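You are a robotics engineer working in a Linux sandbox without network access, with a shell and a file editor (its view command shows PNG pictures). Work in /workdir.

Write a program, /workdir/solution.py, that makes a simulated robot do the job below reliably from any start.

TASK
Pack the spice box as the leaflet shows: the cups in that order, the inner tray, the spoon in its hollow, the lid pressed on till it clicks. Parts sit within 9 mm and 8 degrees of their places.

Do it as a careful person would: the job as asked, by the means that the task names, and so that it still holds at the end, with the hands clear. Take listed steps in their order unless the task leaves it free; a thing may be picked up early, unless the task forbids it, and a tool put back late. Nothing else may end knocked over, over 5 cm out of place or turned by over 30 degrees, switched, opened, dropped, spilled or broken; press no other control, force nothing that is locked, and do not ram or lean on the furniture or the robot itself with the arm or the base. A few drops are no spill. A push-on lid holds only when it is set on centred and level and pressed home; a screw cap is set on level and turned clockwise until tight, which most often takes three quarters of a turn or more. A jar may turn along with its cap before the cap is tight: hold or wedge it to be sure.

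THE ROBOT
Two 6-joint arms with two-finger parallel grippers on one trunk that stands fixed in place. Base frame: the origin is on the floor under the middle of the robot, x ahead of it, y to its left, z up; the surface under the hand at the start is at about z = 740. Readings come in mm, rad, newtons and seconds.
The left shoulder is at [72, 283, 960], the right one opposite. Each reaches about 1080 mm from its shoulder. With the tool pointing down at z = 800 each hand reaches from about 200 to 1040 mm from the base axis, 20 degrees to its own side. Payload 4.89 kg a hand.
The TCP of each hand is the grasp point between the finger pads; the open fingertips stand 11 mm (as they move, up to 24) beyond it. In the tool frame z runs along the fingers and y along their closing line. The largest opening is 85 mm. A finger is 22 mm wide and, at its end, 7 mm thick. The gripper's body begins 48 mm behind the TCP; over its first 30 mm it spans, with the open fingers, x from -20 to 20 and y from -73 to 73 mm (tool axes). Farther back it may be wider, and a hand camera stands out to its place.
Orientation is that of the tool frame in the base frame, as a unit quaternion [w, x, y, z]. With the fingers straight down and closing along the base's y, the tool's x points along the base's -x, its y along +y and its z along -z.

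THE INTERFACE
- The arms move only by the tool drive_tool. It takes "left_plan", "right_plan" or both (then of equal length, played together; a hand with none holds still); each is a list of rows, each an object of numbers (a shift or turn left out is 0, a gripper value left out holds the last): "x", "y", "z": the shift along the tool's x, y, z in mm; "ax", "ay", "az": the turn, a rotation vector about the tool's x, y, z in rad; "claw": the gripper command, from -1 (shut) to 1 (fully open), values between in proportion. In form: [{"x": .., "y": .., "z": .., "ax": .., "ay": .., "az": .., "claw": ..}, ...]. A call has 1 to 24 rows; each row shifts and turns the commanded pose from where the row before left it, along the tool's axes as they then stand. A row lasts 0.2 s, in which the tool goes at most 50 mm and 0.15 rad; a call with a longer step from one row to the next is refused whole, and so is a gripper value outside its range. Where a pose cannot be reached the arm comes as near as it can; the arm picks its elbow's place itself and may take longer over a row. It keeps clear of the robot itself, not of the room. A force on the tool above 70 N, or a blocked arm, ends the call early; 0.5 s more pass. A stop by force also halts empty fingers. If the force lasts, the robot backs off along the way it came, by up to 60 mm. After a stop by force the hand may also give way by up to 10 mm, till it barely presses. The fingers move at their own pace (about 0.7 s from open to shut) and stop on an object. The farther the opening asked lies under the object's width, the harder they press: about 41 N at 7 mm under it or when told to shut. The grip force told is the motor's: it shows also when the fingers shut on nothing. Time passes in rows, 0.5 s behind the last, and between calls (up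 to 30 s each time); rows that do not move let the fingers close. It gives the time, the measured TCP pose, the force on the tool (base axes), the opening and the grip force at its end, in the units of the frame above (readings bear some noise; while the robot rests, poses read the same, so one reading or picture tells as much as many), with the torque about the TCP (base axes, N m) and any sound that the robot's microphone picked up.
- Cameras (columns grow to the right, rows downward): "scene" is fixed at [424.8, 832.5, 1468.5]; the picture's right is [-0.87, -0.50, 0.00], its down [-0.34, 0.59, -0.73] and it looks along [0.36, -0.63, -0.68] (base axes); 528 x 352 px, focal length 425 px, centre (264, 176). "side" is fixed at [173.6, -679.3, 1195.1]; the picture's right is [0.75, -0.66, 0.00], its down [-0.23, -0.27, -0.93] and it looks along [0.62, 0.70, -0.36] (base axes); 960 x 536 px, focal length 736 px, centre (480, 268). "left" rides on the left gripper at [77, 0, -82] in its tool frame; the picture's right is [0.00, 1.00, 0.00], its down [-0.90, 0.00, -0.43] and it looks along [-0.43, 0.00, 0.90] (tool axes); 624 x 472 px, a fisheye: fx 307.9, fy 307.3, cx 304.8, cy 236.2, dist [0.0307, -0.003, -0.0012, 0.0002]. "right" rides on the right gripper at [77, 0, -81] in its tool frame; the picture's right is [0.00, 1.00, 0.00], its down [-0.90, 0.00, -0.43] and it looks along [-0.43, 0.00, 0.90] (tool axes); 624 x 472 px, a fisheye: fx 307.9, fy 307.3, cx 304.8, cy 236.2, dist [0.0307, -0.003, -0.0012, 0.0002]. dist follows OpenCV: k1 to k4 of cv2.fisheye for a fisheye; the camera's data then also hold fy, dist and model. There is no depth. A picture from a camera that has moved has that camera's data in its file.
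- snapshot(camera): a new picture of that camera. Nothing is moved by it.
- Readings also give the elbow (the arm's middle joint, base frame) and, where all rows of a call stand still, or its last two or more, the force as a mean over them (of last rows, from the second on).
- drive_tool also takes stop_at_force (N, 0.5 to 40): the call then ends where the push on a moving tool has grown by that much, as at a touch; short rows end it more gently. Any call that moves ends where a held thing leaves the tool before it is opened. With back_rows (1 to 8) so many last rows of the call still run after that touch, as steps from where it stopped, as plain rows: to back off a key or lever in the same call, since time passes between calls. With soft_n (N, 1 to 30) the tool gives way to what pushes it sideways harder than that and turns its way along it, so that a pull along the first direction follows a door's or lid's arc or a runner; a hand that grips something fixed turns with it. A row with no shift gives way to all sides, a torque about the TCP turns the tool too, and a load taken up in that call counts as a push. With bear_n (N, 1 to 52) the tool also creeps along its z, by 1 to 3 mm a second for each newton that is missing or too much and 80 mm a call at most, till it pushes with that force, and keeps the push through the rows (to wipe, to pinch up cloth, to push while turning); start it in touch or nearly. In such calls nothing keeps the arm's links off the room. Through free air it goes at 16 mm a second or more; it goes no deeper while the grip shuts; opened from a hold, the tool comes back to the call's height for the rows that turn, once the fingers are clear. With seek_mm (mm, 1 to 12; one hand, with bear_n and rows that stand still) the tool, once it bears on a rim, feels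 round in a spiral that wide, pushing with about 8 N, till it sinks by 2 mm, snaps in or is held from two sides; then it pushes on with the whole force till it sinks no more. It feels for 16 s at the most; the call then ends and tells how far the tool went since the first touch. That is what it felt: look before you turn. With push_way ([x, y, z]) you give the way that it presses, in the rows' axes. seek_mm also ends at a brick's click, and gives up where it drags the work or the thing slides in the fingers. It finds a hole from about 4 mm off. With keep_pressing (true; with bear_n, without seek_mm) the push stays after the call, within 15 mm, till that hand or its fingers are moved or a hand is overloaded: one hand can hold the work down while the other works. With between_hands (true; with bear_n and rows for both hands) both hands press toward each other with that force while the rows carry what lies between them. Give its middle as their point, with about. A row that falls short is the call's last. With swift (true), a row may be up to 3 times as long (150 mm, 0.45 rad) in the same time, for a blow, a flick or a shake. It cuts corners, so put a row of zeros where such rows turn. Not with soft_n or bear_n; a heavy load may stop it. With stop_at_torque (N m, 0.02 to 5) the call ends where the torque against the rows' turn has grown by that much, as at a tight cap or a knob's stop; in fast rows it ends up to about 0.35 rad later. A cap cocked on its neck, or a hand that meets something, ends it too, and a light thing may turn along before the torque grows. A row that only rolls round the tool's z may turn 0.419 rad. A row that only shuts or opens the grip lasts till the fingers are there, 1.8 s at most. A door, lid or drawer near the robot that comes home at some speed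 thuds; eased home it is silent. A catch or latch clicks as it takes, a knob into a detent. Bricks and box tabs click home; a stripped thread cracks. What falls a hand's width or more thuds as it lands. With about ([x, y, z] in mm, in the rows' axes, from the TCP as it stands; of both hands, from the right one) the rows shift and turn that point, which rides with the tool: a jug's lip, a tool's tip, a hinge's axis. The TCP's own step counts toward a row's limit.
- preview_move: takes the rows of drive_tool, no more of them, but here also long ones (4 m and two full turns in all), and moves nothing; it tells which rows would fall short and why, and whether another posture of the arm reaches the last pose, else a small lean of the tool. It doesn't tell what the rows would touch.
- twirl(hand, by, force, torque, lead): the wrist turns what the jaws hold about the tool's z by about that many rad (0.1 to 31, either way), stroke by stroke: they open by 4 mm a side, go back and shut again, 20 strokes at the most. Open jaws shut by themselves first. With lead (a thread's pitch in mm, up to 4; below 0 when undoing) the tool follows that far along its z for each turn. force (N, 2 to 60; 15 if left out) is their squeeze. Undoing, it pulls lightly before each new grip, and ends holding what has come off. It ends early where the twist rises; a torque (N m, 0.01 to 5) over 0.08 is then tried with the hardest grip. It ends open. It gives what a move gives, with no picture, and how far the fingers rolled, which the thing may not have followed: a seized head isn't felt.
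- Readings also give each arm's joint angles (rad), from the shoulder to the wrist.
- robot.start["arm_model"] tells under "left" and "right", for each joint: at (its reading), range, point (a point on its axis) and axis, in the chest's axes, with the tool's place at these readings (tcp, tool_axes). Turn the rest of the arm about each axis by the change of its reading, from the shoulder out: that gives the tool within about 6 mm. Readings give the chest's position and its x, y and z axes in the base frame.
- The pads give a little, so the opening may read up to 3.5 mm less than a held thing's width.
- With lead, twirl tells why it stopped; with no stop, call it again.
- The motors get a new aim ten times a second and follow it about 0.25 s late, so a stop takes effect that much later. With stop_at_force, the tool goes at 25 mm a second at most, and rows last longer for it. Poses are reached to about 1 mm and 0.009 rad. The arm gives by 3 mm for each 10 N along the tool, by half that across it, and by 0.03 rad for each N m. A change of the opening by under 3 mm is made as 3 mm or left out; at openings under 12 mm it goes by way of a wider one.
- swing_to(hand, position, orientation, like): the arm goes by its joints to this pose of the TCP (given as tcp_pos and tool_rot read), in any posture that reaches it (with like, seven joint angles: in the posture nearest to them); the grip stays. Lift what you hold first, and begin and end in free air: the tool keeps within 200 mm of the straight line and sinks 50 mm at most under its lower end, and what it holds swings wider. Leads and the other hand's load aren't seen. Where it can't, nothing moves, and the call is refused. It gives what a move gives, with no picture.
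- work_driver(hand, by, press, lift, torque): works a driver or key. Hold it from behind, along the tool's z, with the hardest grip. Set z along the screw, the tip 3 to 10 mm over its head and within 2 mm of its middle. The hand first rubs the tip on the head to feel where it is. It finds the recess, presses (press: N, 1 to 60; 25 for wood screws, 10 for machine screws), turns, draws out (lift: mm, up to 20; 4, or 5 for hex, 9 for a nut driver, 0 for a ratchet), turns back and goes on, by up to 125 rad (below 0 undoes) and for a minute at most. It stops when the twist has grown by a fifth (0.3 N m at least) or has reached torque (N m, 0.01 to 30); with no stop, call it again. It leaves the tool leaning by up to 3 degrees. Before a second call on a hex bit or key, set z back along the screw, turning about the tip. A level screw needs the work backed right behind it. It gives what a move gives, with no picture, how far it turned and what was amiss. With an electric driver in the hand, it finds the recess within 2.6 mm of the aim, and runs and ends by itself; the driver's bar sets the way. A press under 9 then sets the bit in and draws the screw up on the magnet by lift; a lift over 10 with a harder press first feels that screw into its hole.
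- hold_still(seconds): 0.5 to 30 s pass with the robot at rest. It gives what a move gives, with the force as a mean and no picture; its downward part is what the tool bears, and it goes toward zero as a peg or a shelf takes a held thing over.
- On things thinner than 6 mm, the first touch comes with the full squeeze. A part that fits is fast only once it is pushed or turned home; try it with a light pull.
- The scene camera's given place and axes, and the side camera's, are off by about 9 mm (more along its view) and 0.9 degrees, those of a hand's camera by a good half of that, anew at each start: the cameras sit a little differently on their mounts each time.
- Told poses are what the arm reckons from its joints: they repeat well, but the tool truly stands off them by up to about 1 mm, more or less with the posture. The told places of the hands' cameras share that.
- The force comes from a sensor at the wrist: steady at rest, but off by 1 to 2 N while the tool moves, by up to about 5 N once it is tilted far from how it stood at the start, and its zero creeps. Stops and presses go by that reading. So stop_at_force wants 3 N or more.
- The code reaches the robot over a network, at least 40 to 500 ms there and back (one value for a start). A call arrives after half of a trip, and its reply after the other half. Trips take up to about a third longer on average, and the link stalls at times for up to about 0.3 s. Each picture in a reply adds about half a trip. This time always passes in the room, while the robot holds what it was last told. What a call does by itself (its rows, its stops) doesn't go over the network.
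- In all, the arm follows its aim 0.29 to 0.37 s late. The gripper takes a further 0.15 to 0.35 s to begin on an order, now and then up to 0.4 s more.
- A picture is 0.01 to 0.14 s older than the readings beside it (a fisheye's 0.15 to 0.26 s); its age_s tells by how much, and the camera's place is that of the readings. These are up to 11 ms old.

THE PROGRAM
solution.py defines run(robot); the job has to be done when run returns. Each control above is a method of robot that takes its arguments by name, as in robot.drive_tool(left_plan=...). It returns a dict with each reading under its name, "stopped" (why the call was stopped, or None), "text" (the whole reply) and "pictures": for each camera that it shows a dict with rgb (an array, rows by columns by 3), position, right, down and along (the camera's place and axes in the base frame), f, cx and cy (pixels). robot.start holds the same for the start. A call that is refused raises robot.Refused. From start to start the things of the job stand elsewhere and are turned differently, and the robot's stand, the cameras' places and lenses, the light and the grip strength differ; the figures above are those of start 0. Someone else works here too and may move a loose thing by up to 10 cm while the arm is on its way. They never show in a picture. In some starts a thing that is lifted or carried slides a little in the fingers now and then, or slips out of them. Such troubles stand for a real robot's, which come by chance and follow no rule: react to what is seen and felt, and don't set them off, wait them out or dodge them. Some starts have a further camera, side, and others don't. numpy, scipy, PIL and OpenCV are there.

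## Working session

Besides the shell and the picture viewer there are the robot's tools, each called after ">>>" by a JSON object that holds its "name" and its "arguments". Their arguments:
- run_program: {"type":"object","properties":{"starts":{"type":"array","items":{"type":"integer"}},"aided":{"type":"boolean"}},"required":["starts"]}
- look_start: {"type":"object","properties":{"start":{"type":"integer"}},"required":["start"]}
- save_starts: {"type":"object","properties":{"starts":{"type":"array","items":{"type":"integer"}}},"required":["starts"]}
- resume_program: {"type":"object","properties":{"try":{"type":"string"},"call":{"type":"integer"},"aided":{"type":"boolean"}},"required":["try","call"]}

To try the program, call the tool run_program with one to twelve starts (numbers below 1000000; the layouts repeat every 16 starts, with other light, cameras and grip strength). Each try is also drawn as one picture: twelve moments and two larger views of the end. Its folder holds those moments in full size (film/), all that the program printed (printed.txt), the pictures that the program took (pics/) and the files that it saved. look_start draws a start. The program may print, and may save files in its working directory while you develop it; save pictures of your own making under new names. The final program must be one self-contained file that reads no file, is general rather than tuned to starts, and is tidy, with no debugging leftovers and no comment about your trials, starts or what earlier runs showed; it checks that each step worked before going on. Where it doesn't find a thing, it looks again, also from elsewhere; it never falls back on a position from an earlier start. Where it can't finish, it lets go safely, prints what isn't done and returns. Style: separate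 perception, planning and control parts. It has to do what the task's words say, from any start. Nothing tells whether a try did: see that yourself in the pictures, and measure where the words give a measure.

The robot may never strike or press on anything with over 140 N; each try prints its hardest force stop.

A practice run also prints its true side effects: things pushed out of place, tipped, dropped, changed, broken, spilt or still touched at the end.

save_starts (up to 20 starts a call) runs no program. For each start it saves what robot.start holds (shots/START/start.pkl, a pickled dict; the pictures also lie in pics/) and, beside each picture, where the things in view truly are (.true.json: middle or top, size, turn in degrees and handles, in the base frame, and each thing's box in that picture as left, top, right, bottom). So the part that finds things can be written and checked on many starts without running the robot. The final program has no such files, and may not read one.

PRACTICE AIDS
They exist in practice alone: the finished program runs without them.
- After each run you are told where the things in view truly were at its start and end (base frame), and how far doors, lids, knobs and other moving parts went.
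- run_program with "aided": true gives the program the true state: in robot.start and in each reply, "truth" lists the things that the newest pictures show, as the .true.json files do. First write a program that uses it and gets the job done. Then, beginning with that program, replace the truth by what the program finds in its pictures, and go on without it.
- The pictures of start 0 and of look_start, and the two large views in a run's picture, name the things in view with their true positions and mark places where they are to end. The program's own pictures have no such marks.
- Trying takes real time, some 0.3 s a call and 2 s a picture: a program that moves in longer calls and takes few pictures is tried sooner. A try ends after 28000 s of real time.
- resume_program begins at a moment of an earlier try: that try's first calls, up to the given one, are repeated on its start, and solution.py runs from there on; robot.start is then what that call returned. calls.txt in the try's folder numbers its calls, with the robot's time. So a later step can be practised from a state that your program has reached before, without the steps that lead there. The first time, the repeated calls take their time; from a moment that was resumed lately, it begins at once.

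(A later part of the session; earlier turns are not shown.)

```bash
cd /workdir && ls && wc -l src/*.py && cat src/a_head.py src/b_view.py
```

```text
base0.py
build.sh
cal0.py
cam.py
dev.py
ed.py
geo0.py
lf.py
mont.py
pics
rec.py
runs
shots
solution.py
src
start0
sv.py
t1.py
t2.py
tr.py
v
  164 src/a_head.py
  191 src/b_view.py
  250 src/c_find.py
  249 src/d_plan.py
  104 src/e_ctrl.py
  129 src/f_job.py
 1087 total
"""Packs the spice box as its leaflet shows: seven cups, the inner tray, the spoon, the lid.

The file has four parts: geometry, perception (pictures to places), planning (places to hand
poses) and control (moves, skills and the job). Lengths are in mm and angles in degrees, in the
base frame unless said otherwise.
"""
from dataclasses import dataclass, replace
from functools import cached_property, lru_cache
from itertools import product

import cv2
import numpy as np
from scipy.ndimage import gaussian_filter1d, maximum_filter
from scipy.optimize import least_squares, linear_sum_assignment
from scipy.spatial.transform import Rotation

# ======================================================================================
# Geometry
# ======================================================================================

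TABLE_Z = 740.0
UP = np.array([0.0, 0.0, 1.0])
SIDES = {"left": 1, "right": -1}


@dataclass(frozen=True)
class Shape:
    """Sizes of a part. Its place is the middle of its rim; heights count from its foot."""
    name: str
    radius: float
    rim_height: float
    top_height: float
    grip_width: float = 0.0
    grip_height: float = 0.0    # how low the fingertips go


BOX = Shape("box", 91.6, 72.2, 72.2)
CUP = Shape("cup", 28.5, 35.0, 49.0, 14.0, 37.0)
TRAY = Shape("tray", 92.3, 18.4, 18.4, 16.0, 5.5)
LID = Shape("lid", 94.0, 15.0, 38.0, 30.0, 22.5)
SPOON = Shape("spoon", 40.0, 9.0, 10.0, 9.0, 3.0)

BOX_FLOOR = 3.0
BOX_INNER_RADIUS = 90.0
CUP_LID_RADIUS = 25.5           # the coloured disc inside a cup's steel rim
RING_RADIUS = 59.3              # on which six cups stand round the middle one
HOLLOW_OFFSET = 46.5            # from the tray's middle, along its -y
HOLLOW_SIZE = (92.0, 32.0)
BOWL_OFFSET = 29.3              # from the spoon's middle, along its -x
BOWL_RADIUS = 11.0
HANDLE_OFFSET = 10.0            # where the spoon is held, along its x
LEAFLET_SIZE = (420.0, 301.0)
LEAFLET_LEAN = 29.6
LEAFLET_FOOT = 4.0              # height of the sheet's lower edge
FINGER_HALF_WIDTH = 11.0
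FULL_OPENING = 85.0


def vec(*values):
    return np.array(values, float)


def heading(angle):
    """Level unit vector(s) at that angle from the base's x."""
    angle = np.radians(angle)
    return np.stack([np.cos(angle), np.sin(angle), np.zeros_like(angle)], -1)


def bearing(vector):
    return float(np.degrees(np.arctan2(vector[1], vector[0])))


def wrap(angle):
    return (angle + 180.0) % 360.0 - 180.0


def unit(vector):
    return vector / (np.linalg.norm(vector, axis=-1, keepdims=True) + 1e-12)


def level_distance(a, b):
    return float(np.linalg.norm(a[:2] - b[:2]))


def at_height(point, z):
    return vec(point[0], point[1], z)


def fingertip_depth(opening):
    """How far the fingertips stand beyond the TCP; the fingers swing on 57 mm links."""
    return np.sqrt(57.15 ** 2 - (opening / 2 - 5.5) ** 2) - 32.95


@dataclass(frozen=True, eq=False)
class Pose:
    """A pose of the TCP. With no yaw, tilt or roll the fingers point down and the camera is on
    the robot's side. Tilt turns about the closing line, the fingers away from the camera."""
    position: np.ndarray
    yaw: float = 0.0
    tilt: float = 0.0
    roll: float = 0.0

    @cached_property
    def axes(self):
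        turn = Rotation.from_euler("ZYX", [self.yaw, -self.tilt, self.roll], degrees=True)
        return turn.as_matrix() * vec(-1, 1, -1)

    @classmethod
    def from_axes(cls, position, axes, near_yaw=0.0):
        yaw, pitch, roll = Rotation.from_matrix(axes * vec(-1, 1, -1)).as_euler("ZYX", degrees=True)
        return cls(np.asarray(position, float), near_yaw + wrap(yaw - near_yaw), -pitch, roll)

    def to_base(self, points):
        return self.position + points @ self.axes.T

    def to_tool(self, points):
        return (points - self.position) @ self.axes

    def shifted(self, by):
        return replace(self, position=self.position + by)

    def at_height(self, z):
        return replace(self, position=at_height(self.position, z))

    def toward(self, goal, share):
        return Pose(self.position + share * (goal.position - self.position),
                    self.yaw + share * (goal.yaw - self.yaw),
                    self.tilt + share * (goal.tilt - self.tilt),
                    self.roll + share * (goal.roll - self.roll))


@dataclass(frozen=True, eq=False)
class Part:
    """A part where it was seen, or where it is to go."""
    shape: Shape
    centre: np.ndarray
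    yaw: float = 0.0
    normal: tuple = (0.0, 0.0, 1.0)
    quality: float = 1.0

    @property
    def foot(self):
        return self.centre - self.shape.rim_height * np.asarray(self.normal)

    @property
    def lean(self):
        return float(np.degrees(np.arccos(min(1.0, self.normal[2]))))


def gripper_blocks(opening):
    """Corner points (tool frame) of convex blocks that together enclose the gripper."""
    tip, pad = fingertip_depth(opening), opening / 2
    knuckle = 62 + 0.13 * opening
    outlines = [(11, product((pad, pad + 7.5), (tip, tip - 39))),
                (11, product((pad + 3, pad + 13), (tip - 8, tip - 52))),
                (20, [(pad, tip - 40), (pad + 14, tip - 40), (20, -85), (6, -85)]),
                (14, [(pad + 10, tip - 41), (pad + 31, tip - 41), (knuckle, -60), (knuckle, -80),
                      (20, -90)])]
    outlines = [(half, list(outline)) for half, outline in outlines]
    blocks = [vec(*[(x, side * y, z) for x in (-half, half) for y, z in outline])
              for half, outline in outlines for side in (-1, 1)]
    return blocks + [vec(*product((-37, 37), (-38, 38), (-68, -90)))]


# ======================================================================================
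# Perception
# ======================================================================================

class View:
    """A picture of a hand camera, with the pose of the hand that took it.

    mount corrects the camera's told place: a shift (mm) and a turn (rad) in its own axes."""

    def __init__(self, picture, tool, opening, mount=np.zeros(6)):
        self.picture, self.tool, self.opening = picture, tool, opening
        told = np.stack([picture["right"], picture["down"], picture["along"]], 1)
        self.origin = picture["position"] + told @ mount[:3]
        self.axes = told @ Rotation.from_rotvec(mount[3:]).as_matrix()

    def corrected(self, mount):
        return View(self.picture, self.tool, self.opening, mount)

    def project(self, points):
        lens = self.picture
        local = (points - self.origin) @ self.axes
        off_axis = np.hypot(local[..., 0], local[..., 1]) + 1e-9
        angle = np.minimum(np.arctan2(off_axis, local[..., 2]), 1.6)
        bent = angle * np.polyval([*lens["dist"][::-1], 1.0], angle ** 2) / off_axis
        return np.stack([lens["cx"] + lens["f"] * bent * local[..., 0],
                         lens["cy"] + lens["fy"] * bent * local[..., 1]], -1)

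    def pixels_per_mm(self, point):
        return self.picture["f"] / np.linalg.norm(point - self.origin)

    @cached_property
    def rgb(self):
        return self.picture["rgb"].astype(np.float32)

    @cached_property
    def steel(self):
        """High on steel and paper; low on wood, whatever its grain, and on the spices."""
        return self.rgb[..., 2] - 0.5 * self.rgb[..., 0]

    @cached_property
    def brass(self):
        """High on yellowish things; about zero on wood and on anything grey."""
        red, green, blue = cv2.split(cv2.GaussianBlur(self.rgb, (0, 0), 0.7))
        return (green - 0.45 * red - 0.55 * blue) / (green + 30.0)

    @cached_property
    def clear(self):
        """1 where neither the gripper nor the lens's dark corners hide the scene."""
        lens = self.picture
        mask = np.zeros(lens["rgb"].shape[:2], np.uint8)
        cv2.circle(mask, (round(lens["cx"]), round(lens["cy"])), round(1.07 * lens["f"]), 1, -1)
        for block in gripper_blocks(self.opening):
            corners = self.tool.to_base(block)
            outline = self.project((corners[:, None] + corners[None]) / 2).reshape(-1, 2)
            cv2.fillConvexPoly(mask, cv2.convexHull(outline.astype(np.int32)), 0)
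        mask[[0, -1]] = mask[:, [0, -1]] = 0
        return cv2.erode(mask, np.ones((9, 9), np.uint8)).astype(np.float32)

    def sample(self, image, points):
        return sample_pixels(image, self.project(points))

    def shows(self, points):
        return self.sample(self.clear, points) > 0.99


def sample_pixels(image, pixels):
    grid = (pixels if pixels.ndim == 3 else pixels.reshape(1, -1, 2)).astype(np.float32)
    values = cv2.remap(image, grid, None, cv2.INTER_LINEAR, borderMode=cv2.BORDER_REPLICATE)
    return values.reshape(pixels.shape[:-1] + image.shape[2:])


class Patch:
    """A square of a level plane as a view shows it: columns run along x, rows along y."""

    def __init__(self, view, centre, half_size, step):
        self.step = step
        x, y = self.grid(half_size)
        self.points = centre + np.stack([x, y, np.zeros_like(x)], -1)
        self.pixels = view.project(self.points)
        self.clear = (sample_pixels(view.clear, self.pixels) > 0.99).astype(np.float32)
        self.blur = max(0.5, 0.5 * step * view.pixels_per_mm(centre))

    def grid(self, half_size):
        count = int(np.ceil(half_size / self.step))
        line = np.arange(-count, count + 1) * self.step
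        return np.meshgrid(line, line)

    def sample(self, image):
        return sample_pixels(cv2.GaussianBlur(image, (0, 0), self.blur), self.pixels)

    def peaks(self, score, least, spacing, count):
        """The points of the highest local maxima of a score over the patch."""
        top = (score == maximum_filter(score, int(spacing / self.step) | 1)) & (score > least)
        return self.points[top][np.argsort(-score[top])[:count]]


def correlate(image, kernel):
    return cv2.filter2D(image, -1, kernel.astype(np.float32), borderType=cv2.BORDER_CONSTANT)


# ---- Round rims ----------------------------------------------------------------------

RIM_ANGLES = np.arange(0.0, 360.0, 3.0)


def circle(centre, radius, normal=UP, angles=RIM_ANGLES):
    normal = np.asarray(normal)
    across = unit(np.cross(normal, vec(1, 0, 0)))
    return centre + radius * heading(angles) @ np.stack([np.cross(across, normal), across, normal])


def rim_edges(shape, white=False):
    """The edges that mark a rim: their radius, and +1 if the steel lies inside them."""
    if shape is CUP and not white:
        return (CUP.radius, 1), (CUP_LID_RADIUS, -1)
    return ((shape.radius, 1),)


def search_rims(view, edges, centre, span, count):
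    """Rough middles of level rims at the height of centre, up to span from it."""
    radius = edges[0][0]
    patch = Patch(view, centre, span + radius + 5, 1.25 if radius < 50 else 2.5)
    steel = patch.sample(view.steel)
    slope_x, slope_y = cv2.Sobel(steel, -1, 1, 0) / 8, cv2.Sobel(steel, -1, 0, 1) / 8
    weight = patch.clear / (np.hypot(slope_x, slope_y) + 3.0)
    x, y = patch.grid(radius + 5)
    distance = np.hypot(x, y) + 1e-9
    scores = []
    for edge_radius, sign in edges:
        band = np.clip(1 - abs(distance - edge_radius) / patch.step, 0, None)
        band /= band.sum()
        fall = -sign * (correlate(slope_x * weight, band * x / distance)
                        + correlate(slope_y * weight, band * y / distance))
        scores.append(fall / np.maximum(correlate(patch.clear, band), 0.45))
    return patch.peaks(np.max(scores, 0), 0.3, radius, count)


def trace_edge(view, centre, normal, radius, sign, window):
    """Finds the edge within window pixels of a circle: its angles, pixels and outward ways,
    and the share of the circle that is in view."""
    pixels = view.project(circle(centre, radius, normal))
    along = unit(np.roll(pixels, -1, 0) - np.roll(pixels, 1, 0))
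    outward = np.stack([along[:, 1], -along[:, 0]], 1)
    outward *= np.sign(np.sum(outward * (pixels - pixels.mean(0))))
    offsets = np.arange(-window - 2, window + 2.01, 0.125)
    lines = pixels[:, None] + offsets[None, :, None] * outward[:, None]
    fall = -8 * sign * gaussian_filter1d(sample_pixels(view.steel, lines), 6, 1, order=1)
    fall, lines = fall[:, 16:-16], lines[:, 16:-16]
    best = fall.argmax(1)
    shown = sample_pixels(view.clear, lines[:, [0, -1]]).min(1) > 0.99
    found = shown & (fall.max(1) > 2.5) & (best > 0) & (best < fall.shape[1] - 1)
    return RIM_ANGLES[found], lines[found, best[found]], outward[found], shown.mean()


def edge_errors(view, centre, normal, radius, trace):
    angles, pixels, outward, _ = trace
    return np.sum((view.project(circle(centre, radius, normal, angles)) - pixels) * outward, 1)


def fit_rim(view, guess, edges, height_play=0.05, lean_play=0.01):
    """Refines a part's place on its rim's edges. The plays say how far its height and lean may
    differ from the guess. Returns None unless the picture bears the rim out."""
    def placed(change):
        return guess.centre + change[:3], unit(guess.normal + np.radians(vec(*change[3:], 0)))

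    def errors(change):
        return np.concatenate([edge_errors(view, *placed(change), radius, trace)
                               for (radius, _), trace in zip(edges, traces)])

    play = vec(50, 50, height_play, lean_play, lean_play)
    change = np.zeros(5)
    first = max(3.0, 0.05 * guess.shape.radius * view.pixels_per_mm(guess.centre))
    for window in (first, 3.0, 2.0):
        traces = [trace_edge(view, *placed(change), *edge, window) for edge in edges]
        if sum(len(trace[0]) for trace in traces) < 20:
            return None
        change = least_squares(lambda c: np.r_[soften(errors(c)), c / play], change).x
    centre, normal = placed(change)
    shown = max(trace[3] for trace in traces)
    matched = max(np.sum(abs(edge_errors(view, centre, normal, radius, trace)) < 1.0)
                  for (radius, _), trace in zip(edges, traces)) / len(RIM_ANGLES)
    if matched < 0.3 or matched < 0.6 * shown:
        return None
    return replace(guess, centre=centre, normal=tuple(normal), quality=matched)


def soften(errors, scale=0.5):
    """Residuals whose squares make a Cauchy loss, so that stray edges hardly count."""
    return np.sign(errors) * scale * np.sqrt(np.log1p((errors / scale) ** 2))
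```

```bash
cd /workdir && cat src/c_find.py
```

```text
def find_rims(view, shape, foot, span, height_play=0.05):
    """Level rims of that shape, of parts that stand at the height of foot up to span from it."""
    edges, centre = rim_edges(shape), foot + shape.rim_height * UP
    fits = [fit_rim(view, Part(shape, rough), edges, height_play)
            for rough in search_rims(view, edges, centre, span, 3)]
    return [fit for fit in fits if fit and level_distance(fit.centre, centre) < span]


def best_of(parts):
    return max(filter(None, parts), key=lambda part: part.quality, default=None)


def calibrate_mount(views, box):
    """Finds how the camera sits on the hand, from views of the box's rim with the hand turned.

    Returns the mount and the box, or None if the views don't agree."""
    sightings = [(view, best_of(find_rims(view, BOX, box.foot, 40, 3.0))) for view in views]
    traces = [(view, trace_edge(view, seen.centre, UP, BOX.radius, 1, 3.0))
              for view, seen in sightings if seen]
    if len(traces) < len(views) - 1:
        return None

    def errors(x):
        return [edge_errors(view.corrected(x[:6]), box.centre + x[6:], UP, BOX.radius, trace)
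                for view, trace in traces]

    play = vec(15, 15, 15, 0.03, 0.03, 0.03, 100, 100, 0.5)
    x = least_squares(lambda x: np.r_[np.concatenate(errors(x)), x / play], np.zeros(9),
                      loss="soft_l1", f_scale=0.4, x_scale=play).x
    if max(np.median(abs(error)) for error in errors(x)) > 1.0:
        return None
    return x[:6], Part(BOX, at_height(box.centre + x[6:], box.centre[2]))


# ---- Cups ----------------------------------------------------------------------------

SPICE_COLOURS = {"white": (195, 195, 192), "yellow": (195, 143, 18), "red": (145, 40, 30),
                 "green": (106, 122, 57), "black": (42, 37, 36), "orange": (172, 80, 31),
                 "brown": (95, 68, 42)}
CUPS = tuple(SPICE_COLOURS)
SHAPES = {**dict.fromkeys(CUPS, CUP), "box": BOX, "tray": TRAY, "spoon": SPOON, "lid": LID}


def colour_costs(rgb):
    """How badly a colour fits each spice, allowing for exposure and for some glare."""
    exposure = np.exp(np.linspace(-0.9, 0.9, 37))[:, None, None, None]
    glare = np.linspace(0, 120, 31)[None, :, None, None]
    expected = np.minimum(exposure * vec(*SPICE_COLOURS.values()) + glare, 255)
    misfit = np.sum(((expected - rgb) / (3 + 0.04 * rgb.max())) ** 2, -1, keepdims=True)
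    return (misfit + (np.log(exposure) / 0.3) ** 2 + glare / 15).min((0, 1, 3))


def disc_colour(view, points):
    """The colour at those points, taken from the ones with the least glare."""
    pixels = view.sample(view.rgb, points)[view.shows(points)]
    if len(pixels) < len(points) / 4:
        return None
    return np.median(pixels[pixels[:, 2] <= np.percentile(pixels[:, 2], 60)], 0)


def cup_name(view, centre):
    colour = disc_colour(view, np.concatenate([circle(centre, r) for r in (4, 10, 14, 18, 21)]))
    if colour is None:
        return None
    costs = colour_costs(colour)
    return CUPS[costs.argmin()] if costs.min() < 12 else None


def find_cups(view, foot, span):
    """The upright cups that stand at the height of foot up to span from it, by name."""
    cups = {}
    for rough in search_rims(view, rim_edges(CUP), foot + CUP.rim_height * UP, span, 12):
        name = cup_name(view, rough)
        cup = name and fit_rim(view, Part(CUP, rough), rim_edges(CUP, name == "white"), 5.0)
        if not cup or cup.quality < 0.55:
            continue
        sight = cup.centre - view.origin
        scale = (rough[2] - view.origin[2]) / sight[2]
        cup = replace(cup, centre=view.origin + scale * sight)
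        if abs(scale - 1) < 0.07 and level_distance(cup.centre, foot) < span:
            cups[name] = best_of([cups.get(name), cup])
    return cups


# ---- Tray, lid and spoon -------------------------------------------------------------

def knob_darkness(view, part, radius):
    """The share of a circle round the part's knob top that is much darker than the part."""
    top = part.foot + (part.shape.top_height - 2) * UP
    plate = np.median(view.sample(view.rgb, circle(part.centre, 45))[:, 1])
    return np.mean(view.sample(view.rgb, circle(top, radius))[:, 1] < 0.62 * plate)


def with_hollow_yaw(view, tray):
    """The tray with its yaw, as the wire frame of the spoon's hollow shows it."""
    grey = cv2.GaussianBlur(view.rgb.mean(2), (0, 0), 0.7)
    lines = abs(grey - cv2.GaussianBlur(grey, (0, 0), 1.5 * view.pixels_per_mm(tray.centre)))
    lines = cv2.GaussianBlur(np.minimum(lines, 8.0), (0, 0), view.pixels_per_mm(tray.centre))
    length, width = HOLLOW_SIZE
    frame = [(x, y) for x in np.linspace(-0.47, 0.47, 40) * length for y in (-width / 2, width / 2)]
    frame += [(x, y) for x in (-length / 2, length / 2) for y in np.linspace(-0.4, 0.4, 12) * width]
    x, y = (vec(*frame) - (0, HOLLOW_OFFSET)).T
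    yaws = np.arange(-180, 180, 0.5)
    offsets = x[:, None] * heading(yaws)[:, None] + y[:, None] * heading(yaws + 90)[:, None]
    offsets[..., 2] = -offsets @ tray.normal
    points = tray.foot + 4.0 * UP + offsets
    shown = view.shows(points)
    scores = (view.sample(lines, points) * shown).sum(1) / np.maximum(shown.sum(1), 0.6 * len(x))
    best = scores.argmax()
    rivals = scores[abs(wrap(yaws - yaws[best])) > 12]
    return replace(tray, yaw=yaws[best]) if scores[best] > 1.25 * rivals.max() else None


def find_tray(view, foot, span):
    return best_of(with_hollow_yaw(view, tray) for tray in find_rims(view, TRAY, foot, span)
                   if knob_darkness(view, tray, 6) > 0.25 and knob_darkness(view, tray, 12) < 0.6)


def find_lid(view, foot, span):
    return best_of(lid for lid in find_rims(view, LID, foot, span)
                   if knob_darkness(view, lid, 12) >= 0.6)


def find_spoon(view, foot, span):
    """Finds the spoon by its brass bowl, and its yaw by the brass neck that leaves the bowl."""
    patch = Patch(view, foot + (SPOON.rim_height - 1) * UP, span + 50, 1.0)
    brass = np.clip(patch.sample(view.brass), -0.02, 0.12) * patch.clear
    distance = np.hypot(*patch.grid(2 * BOWL_RADIUS))
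    bowl, around = distance < BOWL_RADIUS, abs(distance - BOWL_RADIUS - 4) < 3
    score = correlate(brass, bowl / bowl.sum()) - 1.5 * correlate(abs(brass), around / around.sum())
    spoons = [spoon_at(view, point) for point in patch.peaks(score, 0.025, 20, 3)]
    return best_of(s for s in spoons if s and level_distance(s.centre, foot) < span)


def spoon_at(view, bowl):
    yaws = np.arange(-180.0, 180.0)

    def brass_on(first, last, aside):
        points = (bowl + np.arange(first, last)[:, None] * heading(yaws)[:, None]
                  + aside * heading(yaws + 90)[:, None])
        return np.minimum(view.sample(view.brass, points), 0.15).mean(1)

    neck = (brass_on(13, 24, -1) + brass_on(13, 24, 1) - brass_on(13, 24, -6) - brass_on(13, 24, 6)) / 2
    handle = sum(brass_on(29, 66, 3 * side) - brass_on(29, 66, side) for side in (-3, 3)) / 2
    best = gaussian_filter1d(neck + handle, 1.5, mode="wrap").argmax()
    if neck[best] < 0.03 or not view.shows(circle(bowl, BOWL_RADIUS)).all():
        return None
    return Part(SPOON, bowl + UP + BOWL_OFFSET * heading(yaws[best]), yaws[best],
                quality=neck[best] + handle[best])


def find_part(view, name, foot, span):
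    """The named part, if it stands upright at the height of foot up to span from it."""
    if name in CUPS:
        return find_cups(view, foot, span).get(name)
    if name == "box":
        return best_of(find_rims(view, BOX, foot, span))
    return {"tray": find_tray, "spoon": find_spoon, "lid": find_lid}[name](view, foot, span)


def measure_part(view, name, expected):
    """The place, height and lean of a part that is about where it is expected."""
    shape = expected.shape
    if shape is SPOON:
        return find_spoon(view, expected.foot, 20)
    edges = rim_edges(shape, name == "white")
    guesses = [expected] + [replace(expected, centre=rough) for drop in (0, 4)
                            for rough in search_rims(view, edges, expected.centre - drop * UP, 15, 1)]
    part = best_of(fit_rim(view, guess, edges, 3.0, 3.0) for guess in guesses
                   if level_distance(guess.centre, expected.centre) < 20)
    return with_hollow_yaw(view, part) if part and shape is TRAY else part


# ---- Leaflet -------------------------------------------------------------------------

@dataclass(frozen=True, eq=False)
class Leaflet:
    """The sheet on its easel: the middle of its lower edge, and the way it leans back."""
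    foot: np.ndarray
    yaw: float

    @property
    def axes(self):
        """Rows: to the right on the sheet, up the sheet, out of the sheet."""
        back, lean = heading(self.yaw), np.radians(LEAFLET_LEAN)
        return np.stack([heading(self.yaw - 90), np.sin(lean) * back + np.cos(lean) * UP,
                         np.sin(lean) * UP - np.cos(lean) * back])

    def to_base(self, spots):
        return self.foot + np.asarray(spots) @ self.axes[:2]


def sheet_outline(margin):
    right, top = LEAFLET_SIZE[0] / 2 + margin, LEAFLET_SIZE[1] + margin
    shares = np.linspace(0.05, 0.95, 14)
    return vec(*[((2 * s - 1) * right, v) for s in shares for v in (-margin, top)],
               *[(u, s * top) for s in shares for u in (-right, right)])


def find_leaflet(view, near, span):
    """Finds the sheet by its outline, white within and not without, up to span from a point."""
    whiteness = np.clip(view.steel / 45.0, 0, 1)

    def contrast(feet, yaw, margin):
        inside, outside = (view.project(Leaflet(feet[:, None], yaw).to_base(sheet_outline(m)))
                           for m in (-margin, margin))
        shown = sample_pixels(view.clear, inside) * sample_pixels(view.clear, outside)
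        return np.mean(shown * (sample_pixels(whiteness, inside) - sample_pixels(whiteness, outside)), 1)

    foot, yaw = at_height(near, TABLE_Z + LEAFLET_FOOT), 0.0
    for reach, step, turn in ((span, 14, 20), (15, 3, 4), (4, 0.8, 1)):
        line = np.arange(-reach, reach + 0.1, step)
        feet = foot + vec(*product(line, line, [0]))
        yaws = yaw + np.linspace(-turn, turn, 11)
        scores = np.array([contrast(feet, trial, 1.5 + 0.7 * step) for trial in yaws])
        row, column = np.unravel_index(scores.argmax(), scores.shape)
        foot, yaw = feet[column], yaws[row]
    return Leaflet(foot, yaw) if scores.max() > 0.25 else None


# Where the sheet draws the cups of steps 2 to 4: in each step's list of parts, and in its
# drawing of the box. A drawn place is None for the middle, else its angle on the ring; the
# tray's and the spoon's x lie along angle 0.
LISTED_CUPS = [(u, 259.5) for u in (-10, 36, 63, 90, 136, 163.5, 190.5)]
DRAWN_CUPS = {None: (-49.5, 220), -30: (62, 209), 30: (68.5, 224), 90: (56.5, 235.5),
              150: (138.5, 234), 210: (132, 218.5), 270: (144, 207)}
CUP_STEPS = (slice(0, 1), slice(1, 4), slice(4, 7))


def printed_cups(view, leaflet, spots):
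    """Which cup is printed at each of seven spots of the sheet."""
    dots = vec(*product((-4, -3, -2, 2, 3, 4), (-1.5, 0, 1.5, 3)))
    colours = [disc_colour(view, leaflet.to_base(spot + dots)) for spot in spots]
    if any(colour is None for colour in colours):
        return None
    costs = np.array([colour_costs(colour) for colour in colours])
    rows, columns = linear_sum_assignment(costs)
    return [CUPS[column] for column in columns] if costs[rows, columns].max() < 25 else None


def read_leaflet(view, leaflet):
    """The cups in the order of packing, each with its drawn place; None if not legible."""
    listed = printed_cups(view, leaflet, LISTED_CUPS)
    drawn = printed_cups(view, leaflet, DRAWN_CUPS.values())
    if not listed or not drawn or any(set(listed[s]) != set(drawn[s]) for s in CUP_STEPS):
        return None
    places = dict(zip(drawn, DRAWN_CUPS))
    return {name: places[name] for name in listed}
```

```bash
cd /workdir && cat src/d_plan.py src/e_ctrl.py
```

```text
# ======================================================================================
# Planning
# ======================================================================================

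TRAVEL_Z = TABLE_Z + 160        # of the TCP: whatever it holds passes over the box
TRAY_SEAT = 55.5                # heights of the parts' feet over the box's foot, when packed
TRAY_FLOOR = 2.0
LID_SEAT = 61.0


class Reach:
    """What one arm can reach, from the lengths and joint ranges of its model."""

    def __init__(self, model, chest):
        points, axes = vec(*model["point"]) + chest, vec(*model["axis"])

        def in_plane(first, second):
            link = points[second] - points[first]
            return np.linalg.norm(link - (link @ axes[1]) * axes[1])

        self.base = points[0]
        self.aside = (points[6] - points[0]) @ axes[1]
        self.length = in_plane(1, 3) + in_plane(3, 4)
        self.wrist = in_plane(4, 6)
        self.hand = abs((model["tcp"] + chest - points[5]) @ axes[6])
        self.roll_range = np.degrees(model["range"][6][1])

    def posture(self, pose):
        """The arm's bearing, its spare length and its wrist's roll at that pose."""
        x_axis, _, z_axis = pose.axes.T
        wrist = pose.position - self.hand * z_axis - self.base
        way = bearing(wrist) - np.degrees(np.arcsin(self.aside / max(np.hypot(*wrist[:2]), 200)))
        link = unit(np.cross(z_axis, heading(way + 90)))
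        roll = np.degrees(np.arctan2(np.cross(link, x_axis) @ z_axis, -link @ x_axis))
        roll = pose.yaw - way + wrap(roll - pose.yaw + way)
        return way, self.length - np.linalg.norm(wrist - self.wrist * link), roll

    def strain(self, pose):
        """Zero well within the arm's range, rising toward its ends, infinite beyond them."""
        _, spare, roll = self.posture(pose)
        spare_roll = self.roll_range - abs(roll)
        if spare < 5 or spare_roll < 5:
            return np.inf
        return 0.1 * max(0, 20 - spare) ** 2 + 0.3 * max(0, 15 - spare_roll) + 0.01 * abs(roll)

    def reaches(self, pose):
        _, spare, roll = self.posture(pose)
        return spare > 2 and abs(roll) < self.roll_range - 1

    def drawn_in(self, pose, spare=15):
        """The pose, shifted toward the shoulder as far as it takes to be reached with ease."""
        inward = 5 * unit(at_height(self.base - pose.position, 0))
        for _ in range(120):
            if self.posture(pose)[1] >= spare:
                break
            pose = pose.shifted(inward)
        return pose

    def route(self, start, goal):
        """Poses that lead to the goal; where the straight way is out of reach, it bends inward."""
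        line = [start.toward(goal, share) for share in np.linspace(0, 1, 17)[1:-1]]
        if all(self.reaches(pose) for pose in line):
            return [goal]
        return [self.drawn_in(pose, 10) for pose in line] + [goal]


class Layout:
    """What is known of the things on the table, and where the parts belong."""

    def __init__(self):
        self.parts = {}
        self.packed = []
        self.leaflet = None
        self.places = {}
        self.ring_yaw = -90.0   # the box is round: pack it as the leaflet looks from the robot

    @property
    def box(self):
        return self.parts["box"]

    def note_box(self, box):
        """Takes a new sighting of the box; what is packed goes with it."""
        shift = at_height(box.centre - self.box.centre, 0)
        if np.linalg.norm(shift) > 2:
            for name in self.packed:
                self.parts[name] = replace(self.parts[name], centre=self.parts[name].centre + shift)
        self.parts["box"] = box

    def place_of(self, name):
        """Where the leaflet puts the part."""
        shape, yaw = SHAPES[name], self.ring_yaw
        if shape is CUP:
            foot = self.box.foot + BOX_FLOOR * UP
            if self.places[name] is not None:
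                foot = foot + RING_RADIUS * heading(yaw + self.places[name])
        elif shape is SPOON:
            yaw = self.parts["tray"].yaw
            foot = self.parts["tray"].foot + TRAY_FLOOR * UP + HOLLOW_OFFSET * heading(yaw - 90)
        else:
            foot = self.box.foot + (TRAY_SEAT if shape is TRAY else LID_SEAT) * UP
        return Part(shape, foot + shape.rim_height * UP, yaw)

    def goal_of(self, name):
        """The part's place; for a cup, eased away from the wall and from its neighbours."""
        place = self.place_of(name)
        others = [self.parts[other].centre[:2] for other in self.packed if other != name]
        if place.shape is not CUP or not others:
            return place

        def crowding(xy):
            gaps = np.r_[np.linalg.norm(others - xy, axis=1) - 2 * CUP.radius,
                         BOX_INNER_RADIUS - CUP.radius - level_distance(xy, self.box.centre)]
            return np.r_[4 * np.maximum(0, 2.0 - gaps), xy - place.centre[:2]]

        return replace(place, centre=at_height(least_squares(crowding, place.centre[:2]).x, place.centre[2]))

    def clearance(self, points, ignored=()):
        """The least distance of those points from the things, roughly."""
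        gaps = [np.inf]
        for name, part in self.parts.items():
            if name in ignored:
                continue
            shape, out = part.shape, np.linalg.norm(points[:, :2] - part.centre[:2], axis=1)
            above = points[:, 2] - part.foot[2]
            beside = abs(out - shape.radius + 1) - 1 if shape is BOX else out - shape.radius
            if shape is TRAY:
                beside = abs(out - shape.radius + 4) - 4
            gaps.append(np.maximum(beside, above - shape.rim_height).min())
            if shape.grip_width:
                gaps.append(np.maximum(out - shape.grip_width / 2, above - shape.top_height).min())
        if self.leaflet:
            right, up, out = self.leaflet.axes @ (points - self.leaflet.foot).T
            gaps.append(np.max([abs(right) - LEAFLET_SIZE[0] / 2, up - LEAFLET_SIZE[1], out], 0).min() - 10)
        return min(gaps)


@lru_cache
def hand_points(opening):
    """Points (tool frame) along the edges of the gripper, the camera and the wrist."""
    blocks = gripper_blocks(opening) + [vec(*product((60, 105), (-22, 22), (-75, -125))),
                                        vec(*product((-64, 40), (-40, 40), (-88, -280)))]
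    shares = np.linspace(0, 1, 9)[:, None, None, None]
    points = [(block + shares * (block[:, None] - block)).reshape(-1, 3) for block in blocks]
    return np.unique(np.concatenate(points).round(), axis=0)


def approach_opening(shape, cramped):
    return shape.grip_width + (8 if cramped else 22)


def grip_pose(part, yaw, tilt):
    """The pose in which the fingers hold the part's knob or handle, as low as they may go."""
    shape = part.shape
    spot = part.foot + shape.grip_height * UP
    if shape is SPOON:
        spot = spot + HANDLE_OFFSET * heading(part.yaw)
    toward_corner = 7.0 * np.clip(tilt / 25, -1, 1)
    spot = spot + (FINGER_HALF_WIDTH - abs(toward_corner)) * abs(np.sin(np.radians(tilt))) * UP
    pose = Pose(spot, yaw, tilt)
    return pose.shifted(-pose.axes @ vec(toward_corner, 0, fingertip_depth(shape.grip_width)))


@dataclass(frozen=True)
class Transfer:
    """How a part is taken and set down: by which hand, and how that is turned."""
    cost: float
    side: str
    tilt: float
    pick_yaw: float
    place_yaw: float


def plan_transfer(layout, reaches, name, goal):
    """The best way to bring a part to a goal in one grip, or None. Far parts are reached by
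    leaning the hand about its closing line, which keeps the pads upright."""
    part = layout.parts[name]
    shape = part.shape
    turns_with_part = shape in (TRAY, SPOON)
    grip_yaws = np.arange(-360, 361, 180 if shape is SPOON else 10)

    def costs(reach, where, tilt, opening):
        found = {}
        for grip_yaw in grip_yaws:
            pose = grip_pose(where, grip_yaw + turns_with_part * where.yaw, tilt)
            strain = reach.strain(pose)
            if strain < np.inf:
                strain = max(strain, reach.strain(pose.at_height(TRAVEL_Z)))
            if strain < np.inf:
                points = pose.to_base(hand_points(opening))
                gap = layout.clearance(points, [name])
                if gap > 1.5 and points[hand_points(opening)[:, 2] < -40, 2].min() > TABLE_Z + 15:
                    found[grip_yaw] = strain + 2 * max(0, 7 - gap) + 0.1 * max(0, 25 - gap), pose.yaw
        return found

    def view_cost(grip_yaw, place_yaw):
        """The camera should be over the box's middle, the tray's hollow, the spoon's bowl."""
        if turns_with_part:
            return 0.04 * abs(wrap(grip_yaw - (90 if shape is TRAY else 0)))
        return -0.03 * heading(place_yaw) @ np.clip(goal.centre - layout.box.centre, -60, 60)

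    best = None
    for tilt in sorted(range(-50, 26, 5), key=abs):
        tilt_cost = 0.6 * abs(tilt) + 0.02 * max(0, tilt) ** 2
        for side, reach in reaches.items():
            if best and tilt_cost > best.cost + 3:
                continue
            picks = costs(reach, part, tilt, approach_opening(shape, is_in_box(layout, part)))
            places = picks and costs(reach, goal, tilt, approach_opening(shape, True))
            for first, second in product(picks, places):
                if turns_with_part and wrap(first - second):
                    continue
                (pick_cost, pick_yaw), (place_cost, place_yaw) = picks[first], places[second]
                cost = (tilt_cost + pick_cost + place_cost + view_cost(first, place_yaw)
                        + 0.015 * abs(place_yaw - pick_yaw))
                if not best or cost < best.cost:
                    best = Transfer(cost, side, tilt, pick_yaw, place_yaw)
    return best


def is_in_box(layout, part):
    return level_distance(part.centre, layout.box.centre) < BOX.radius


def rest_pose(side):
    return Pose(vec(480, 540 * SIDES[side], TABLE_Z + 300))


def survey_poses(side):
    """Poses from which a hand's camera sees its half of the table."""
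    sign = SIDES[side]
    return [Pose(vec(x, sign * y, TABLE_Z + 310), sign * yaw, tilt) for x, y, yaw, tilt in
            ((690, 430, 0, 0), (690, 120, 0, 0), (860, 130, -10, 10), (900, 450, 0, 10))]


def calibration_poses(reach, box):
    way = bearing(box.centre - reach.base)
    return [reach.drawn_in(Pose(box.centre + height * UP + ahead * heading(way + turn)
                                + aside * heading(way + turn + 90), way + turn, tilt))
            for turn, tilt, height, ahead, aside in
            ((-150, -25, 100, -20, 0), (-80, 0, 150, 10, 70), (0, 0, 75, 25, 0),
             (120, 0, 80, 20, 0), (50, 15, 150, 50, -70))]


def reading_poses(reach, leaflet):
    """Poses that show the sheet's upper row of steps, with the fingers clear of it."""
    return [reach.drawn_in(Pose(leaflet.to_base((aside, 250)) + out * leaflet.axes[2], leaflet.yaw, 50))
            for aside, out in ((60, 200), (0, 260))]


# ======================================================================================
# Control
# ======================================================================================

class Mishap(Exception):
    """A step didn't go as planned; the part has to be looked for again."""


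class Arm:
    """Moves one hand and takes its pictures. aim is the pose that it was last told."""

    def __init__(self, robot, side):
        self.robot, self.side, self.reply = robot, side, robot.start
        self.reach = Reach(robot.start["arm_model"][side], vec(*robot.start["chest position"]))
        self.mount = np.zeros(6)
        self.aim = Pose(np.zeros(3))
        self.aim = self.pose

    def reading(self, name):
        return self.reply[f"{self.side}_{name}"]

    @property
    def pose(self):
        axes = Rotation.from_quat(np.roll(self.reading("tool_rot"), -1)).as_matrix()
        return Pose.from_axes(self.reading("tcp_pos"), axes, self.aim.yaw)

    @property
    def opening(self):
        return self.reading("gripper_width")

    def look(self):
        picture = self.robot.snapshot(camera=self.side)["pictures"][self.side]
        return View(picture, self.pose, self.opening, self.mount)

    def drive(self, rows, **options):
        self.reply = self.robot.drive_tool(**{f"{self.side}_plan": rows}, **options)
        return self.reply["stopped"]

    def grip(self, opening):
        self.drive([{"claw": claw_for(opening)}, {}, {}])

    def move(self, goals, step=45.0, opening=None, **options):
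        """Goes through the poses in straight lines. Returns why it was stopped, or None."""
        poses = [self.aim]
        for goal in goals:
            start = poses[-1]
            turn = np.linalg.norm([goal.yaw - start.yaw, goal.tilt - start.tilt, goal.roll - start.roll])
            count = int(max(np.linalg.norm(goal.position - start.position) / step, turn / 7.5)) + 1
            poses += [start.toward(goal, (index + 1) / count) for index in range(count)]
        poses += poses[-1:] * 2
        for first in range(0, len(poses) - 1, 24):
            stretch = poses[first:first + 25]
            rows = [row_between(*pair) for pair in zip(stretch, stretch[1:])]
            if opening is not None:
                rows[0]["claw"] = claw_for(opening)
            stopped = self.drive(rows, **options)
            self.aim = min(stretch, key=self.distance_from) if stopped else stretch[-1]
            if stopped or self.distance_from(self.aim) > 4:
                self.aim = self.pose
            if stopped:
                return stopped
        return None

    def distance_from(self, pose):
        here = self.pose
        return np.linalg.norm(here.position - pose.position) + 100 * np.linalg.norm(here.axes - pose.axes)

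    def move_freely(self, goals, **options):
        stopped = self.move(goals, **options)
        if stopped:
            raise Mishap(stopped)

    def rise(self, **options):
        if self.aim.position[2] < TRAVEL_Z - 20:
            self.move_freely([self.reach.drawn_in(self.aim.at_height(TRAVEL_Z), 2)], **options)

    def travel(self, goal, **options):
        self.rise()
        self.move_freely(self.reach.route(self.aim, goal), **options)

    def align(self, goal):
        """Works against the joints' friction till the hand stands over the goal."""
        for _ in range(3):
            error = at_height(goal.position - self.pose.position, 0)
            if np.linalg.norm(error) < 0.5:
                break
            self.move_freely([self.aim.shifted(error)])

    def lower_to_touch(self, z, force=5.0):
        """Goes straight down till it touches, to z at most. Returns the height it got to."""
        self.move([self.aim.at_height(z)], step=3.0, stop_at_force=force)
        return self.pose.position[2]


def claw_for(opening):
    return float(np.clip(2 * opening / FULL_OPENING - 1, -1, 1))


def row_between(start, end):
    turn = Rotation.from_matrix(start.axes.T @ end.axes).as_rotvec()
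    values = np.round([*start.to_tool(end.position), *turn], 6)
    return dict(zip(("x", "y", "z", "ax", "ay", "az"), map(float, values)))
```

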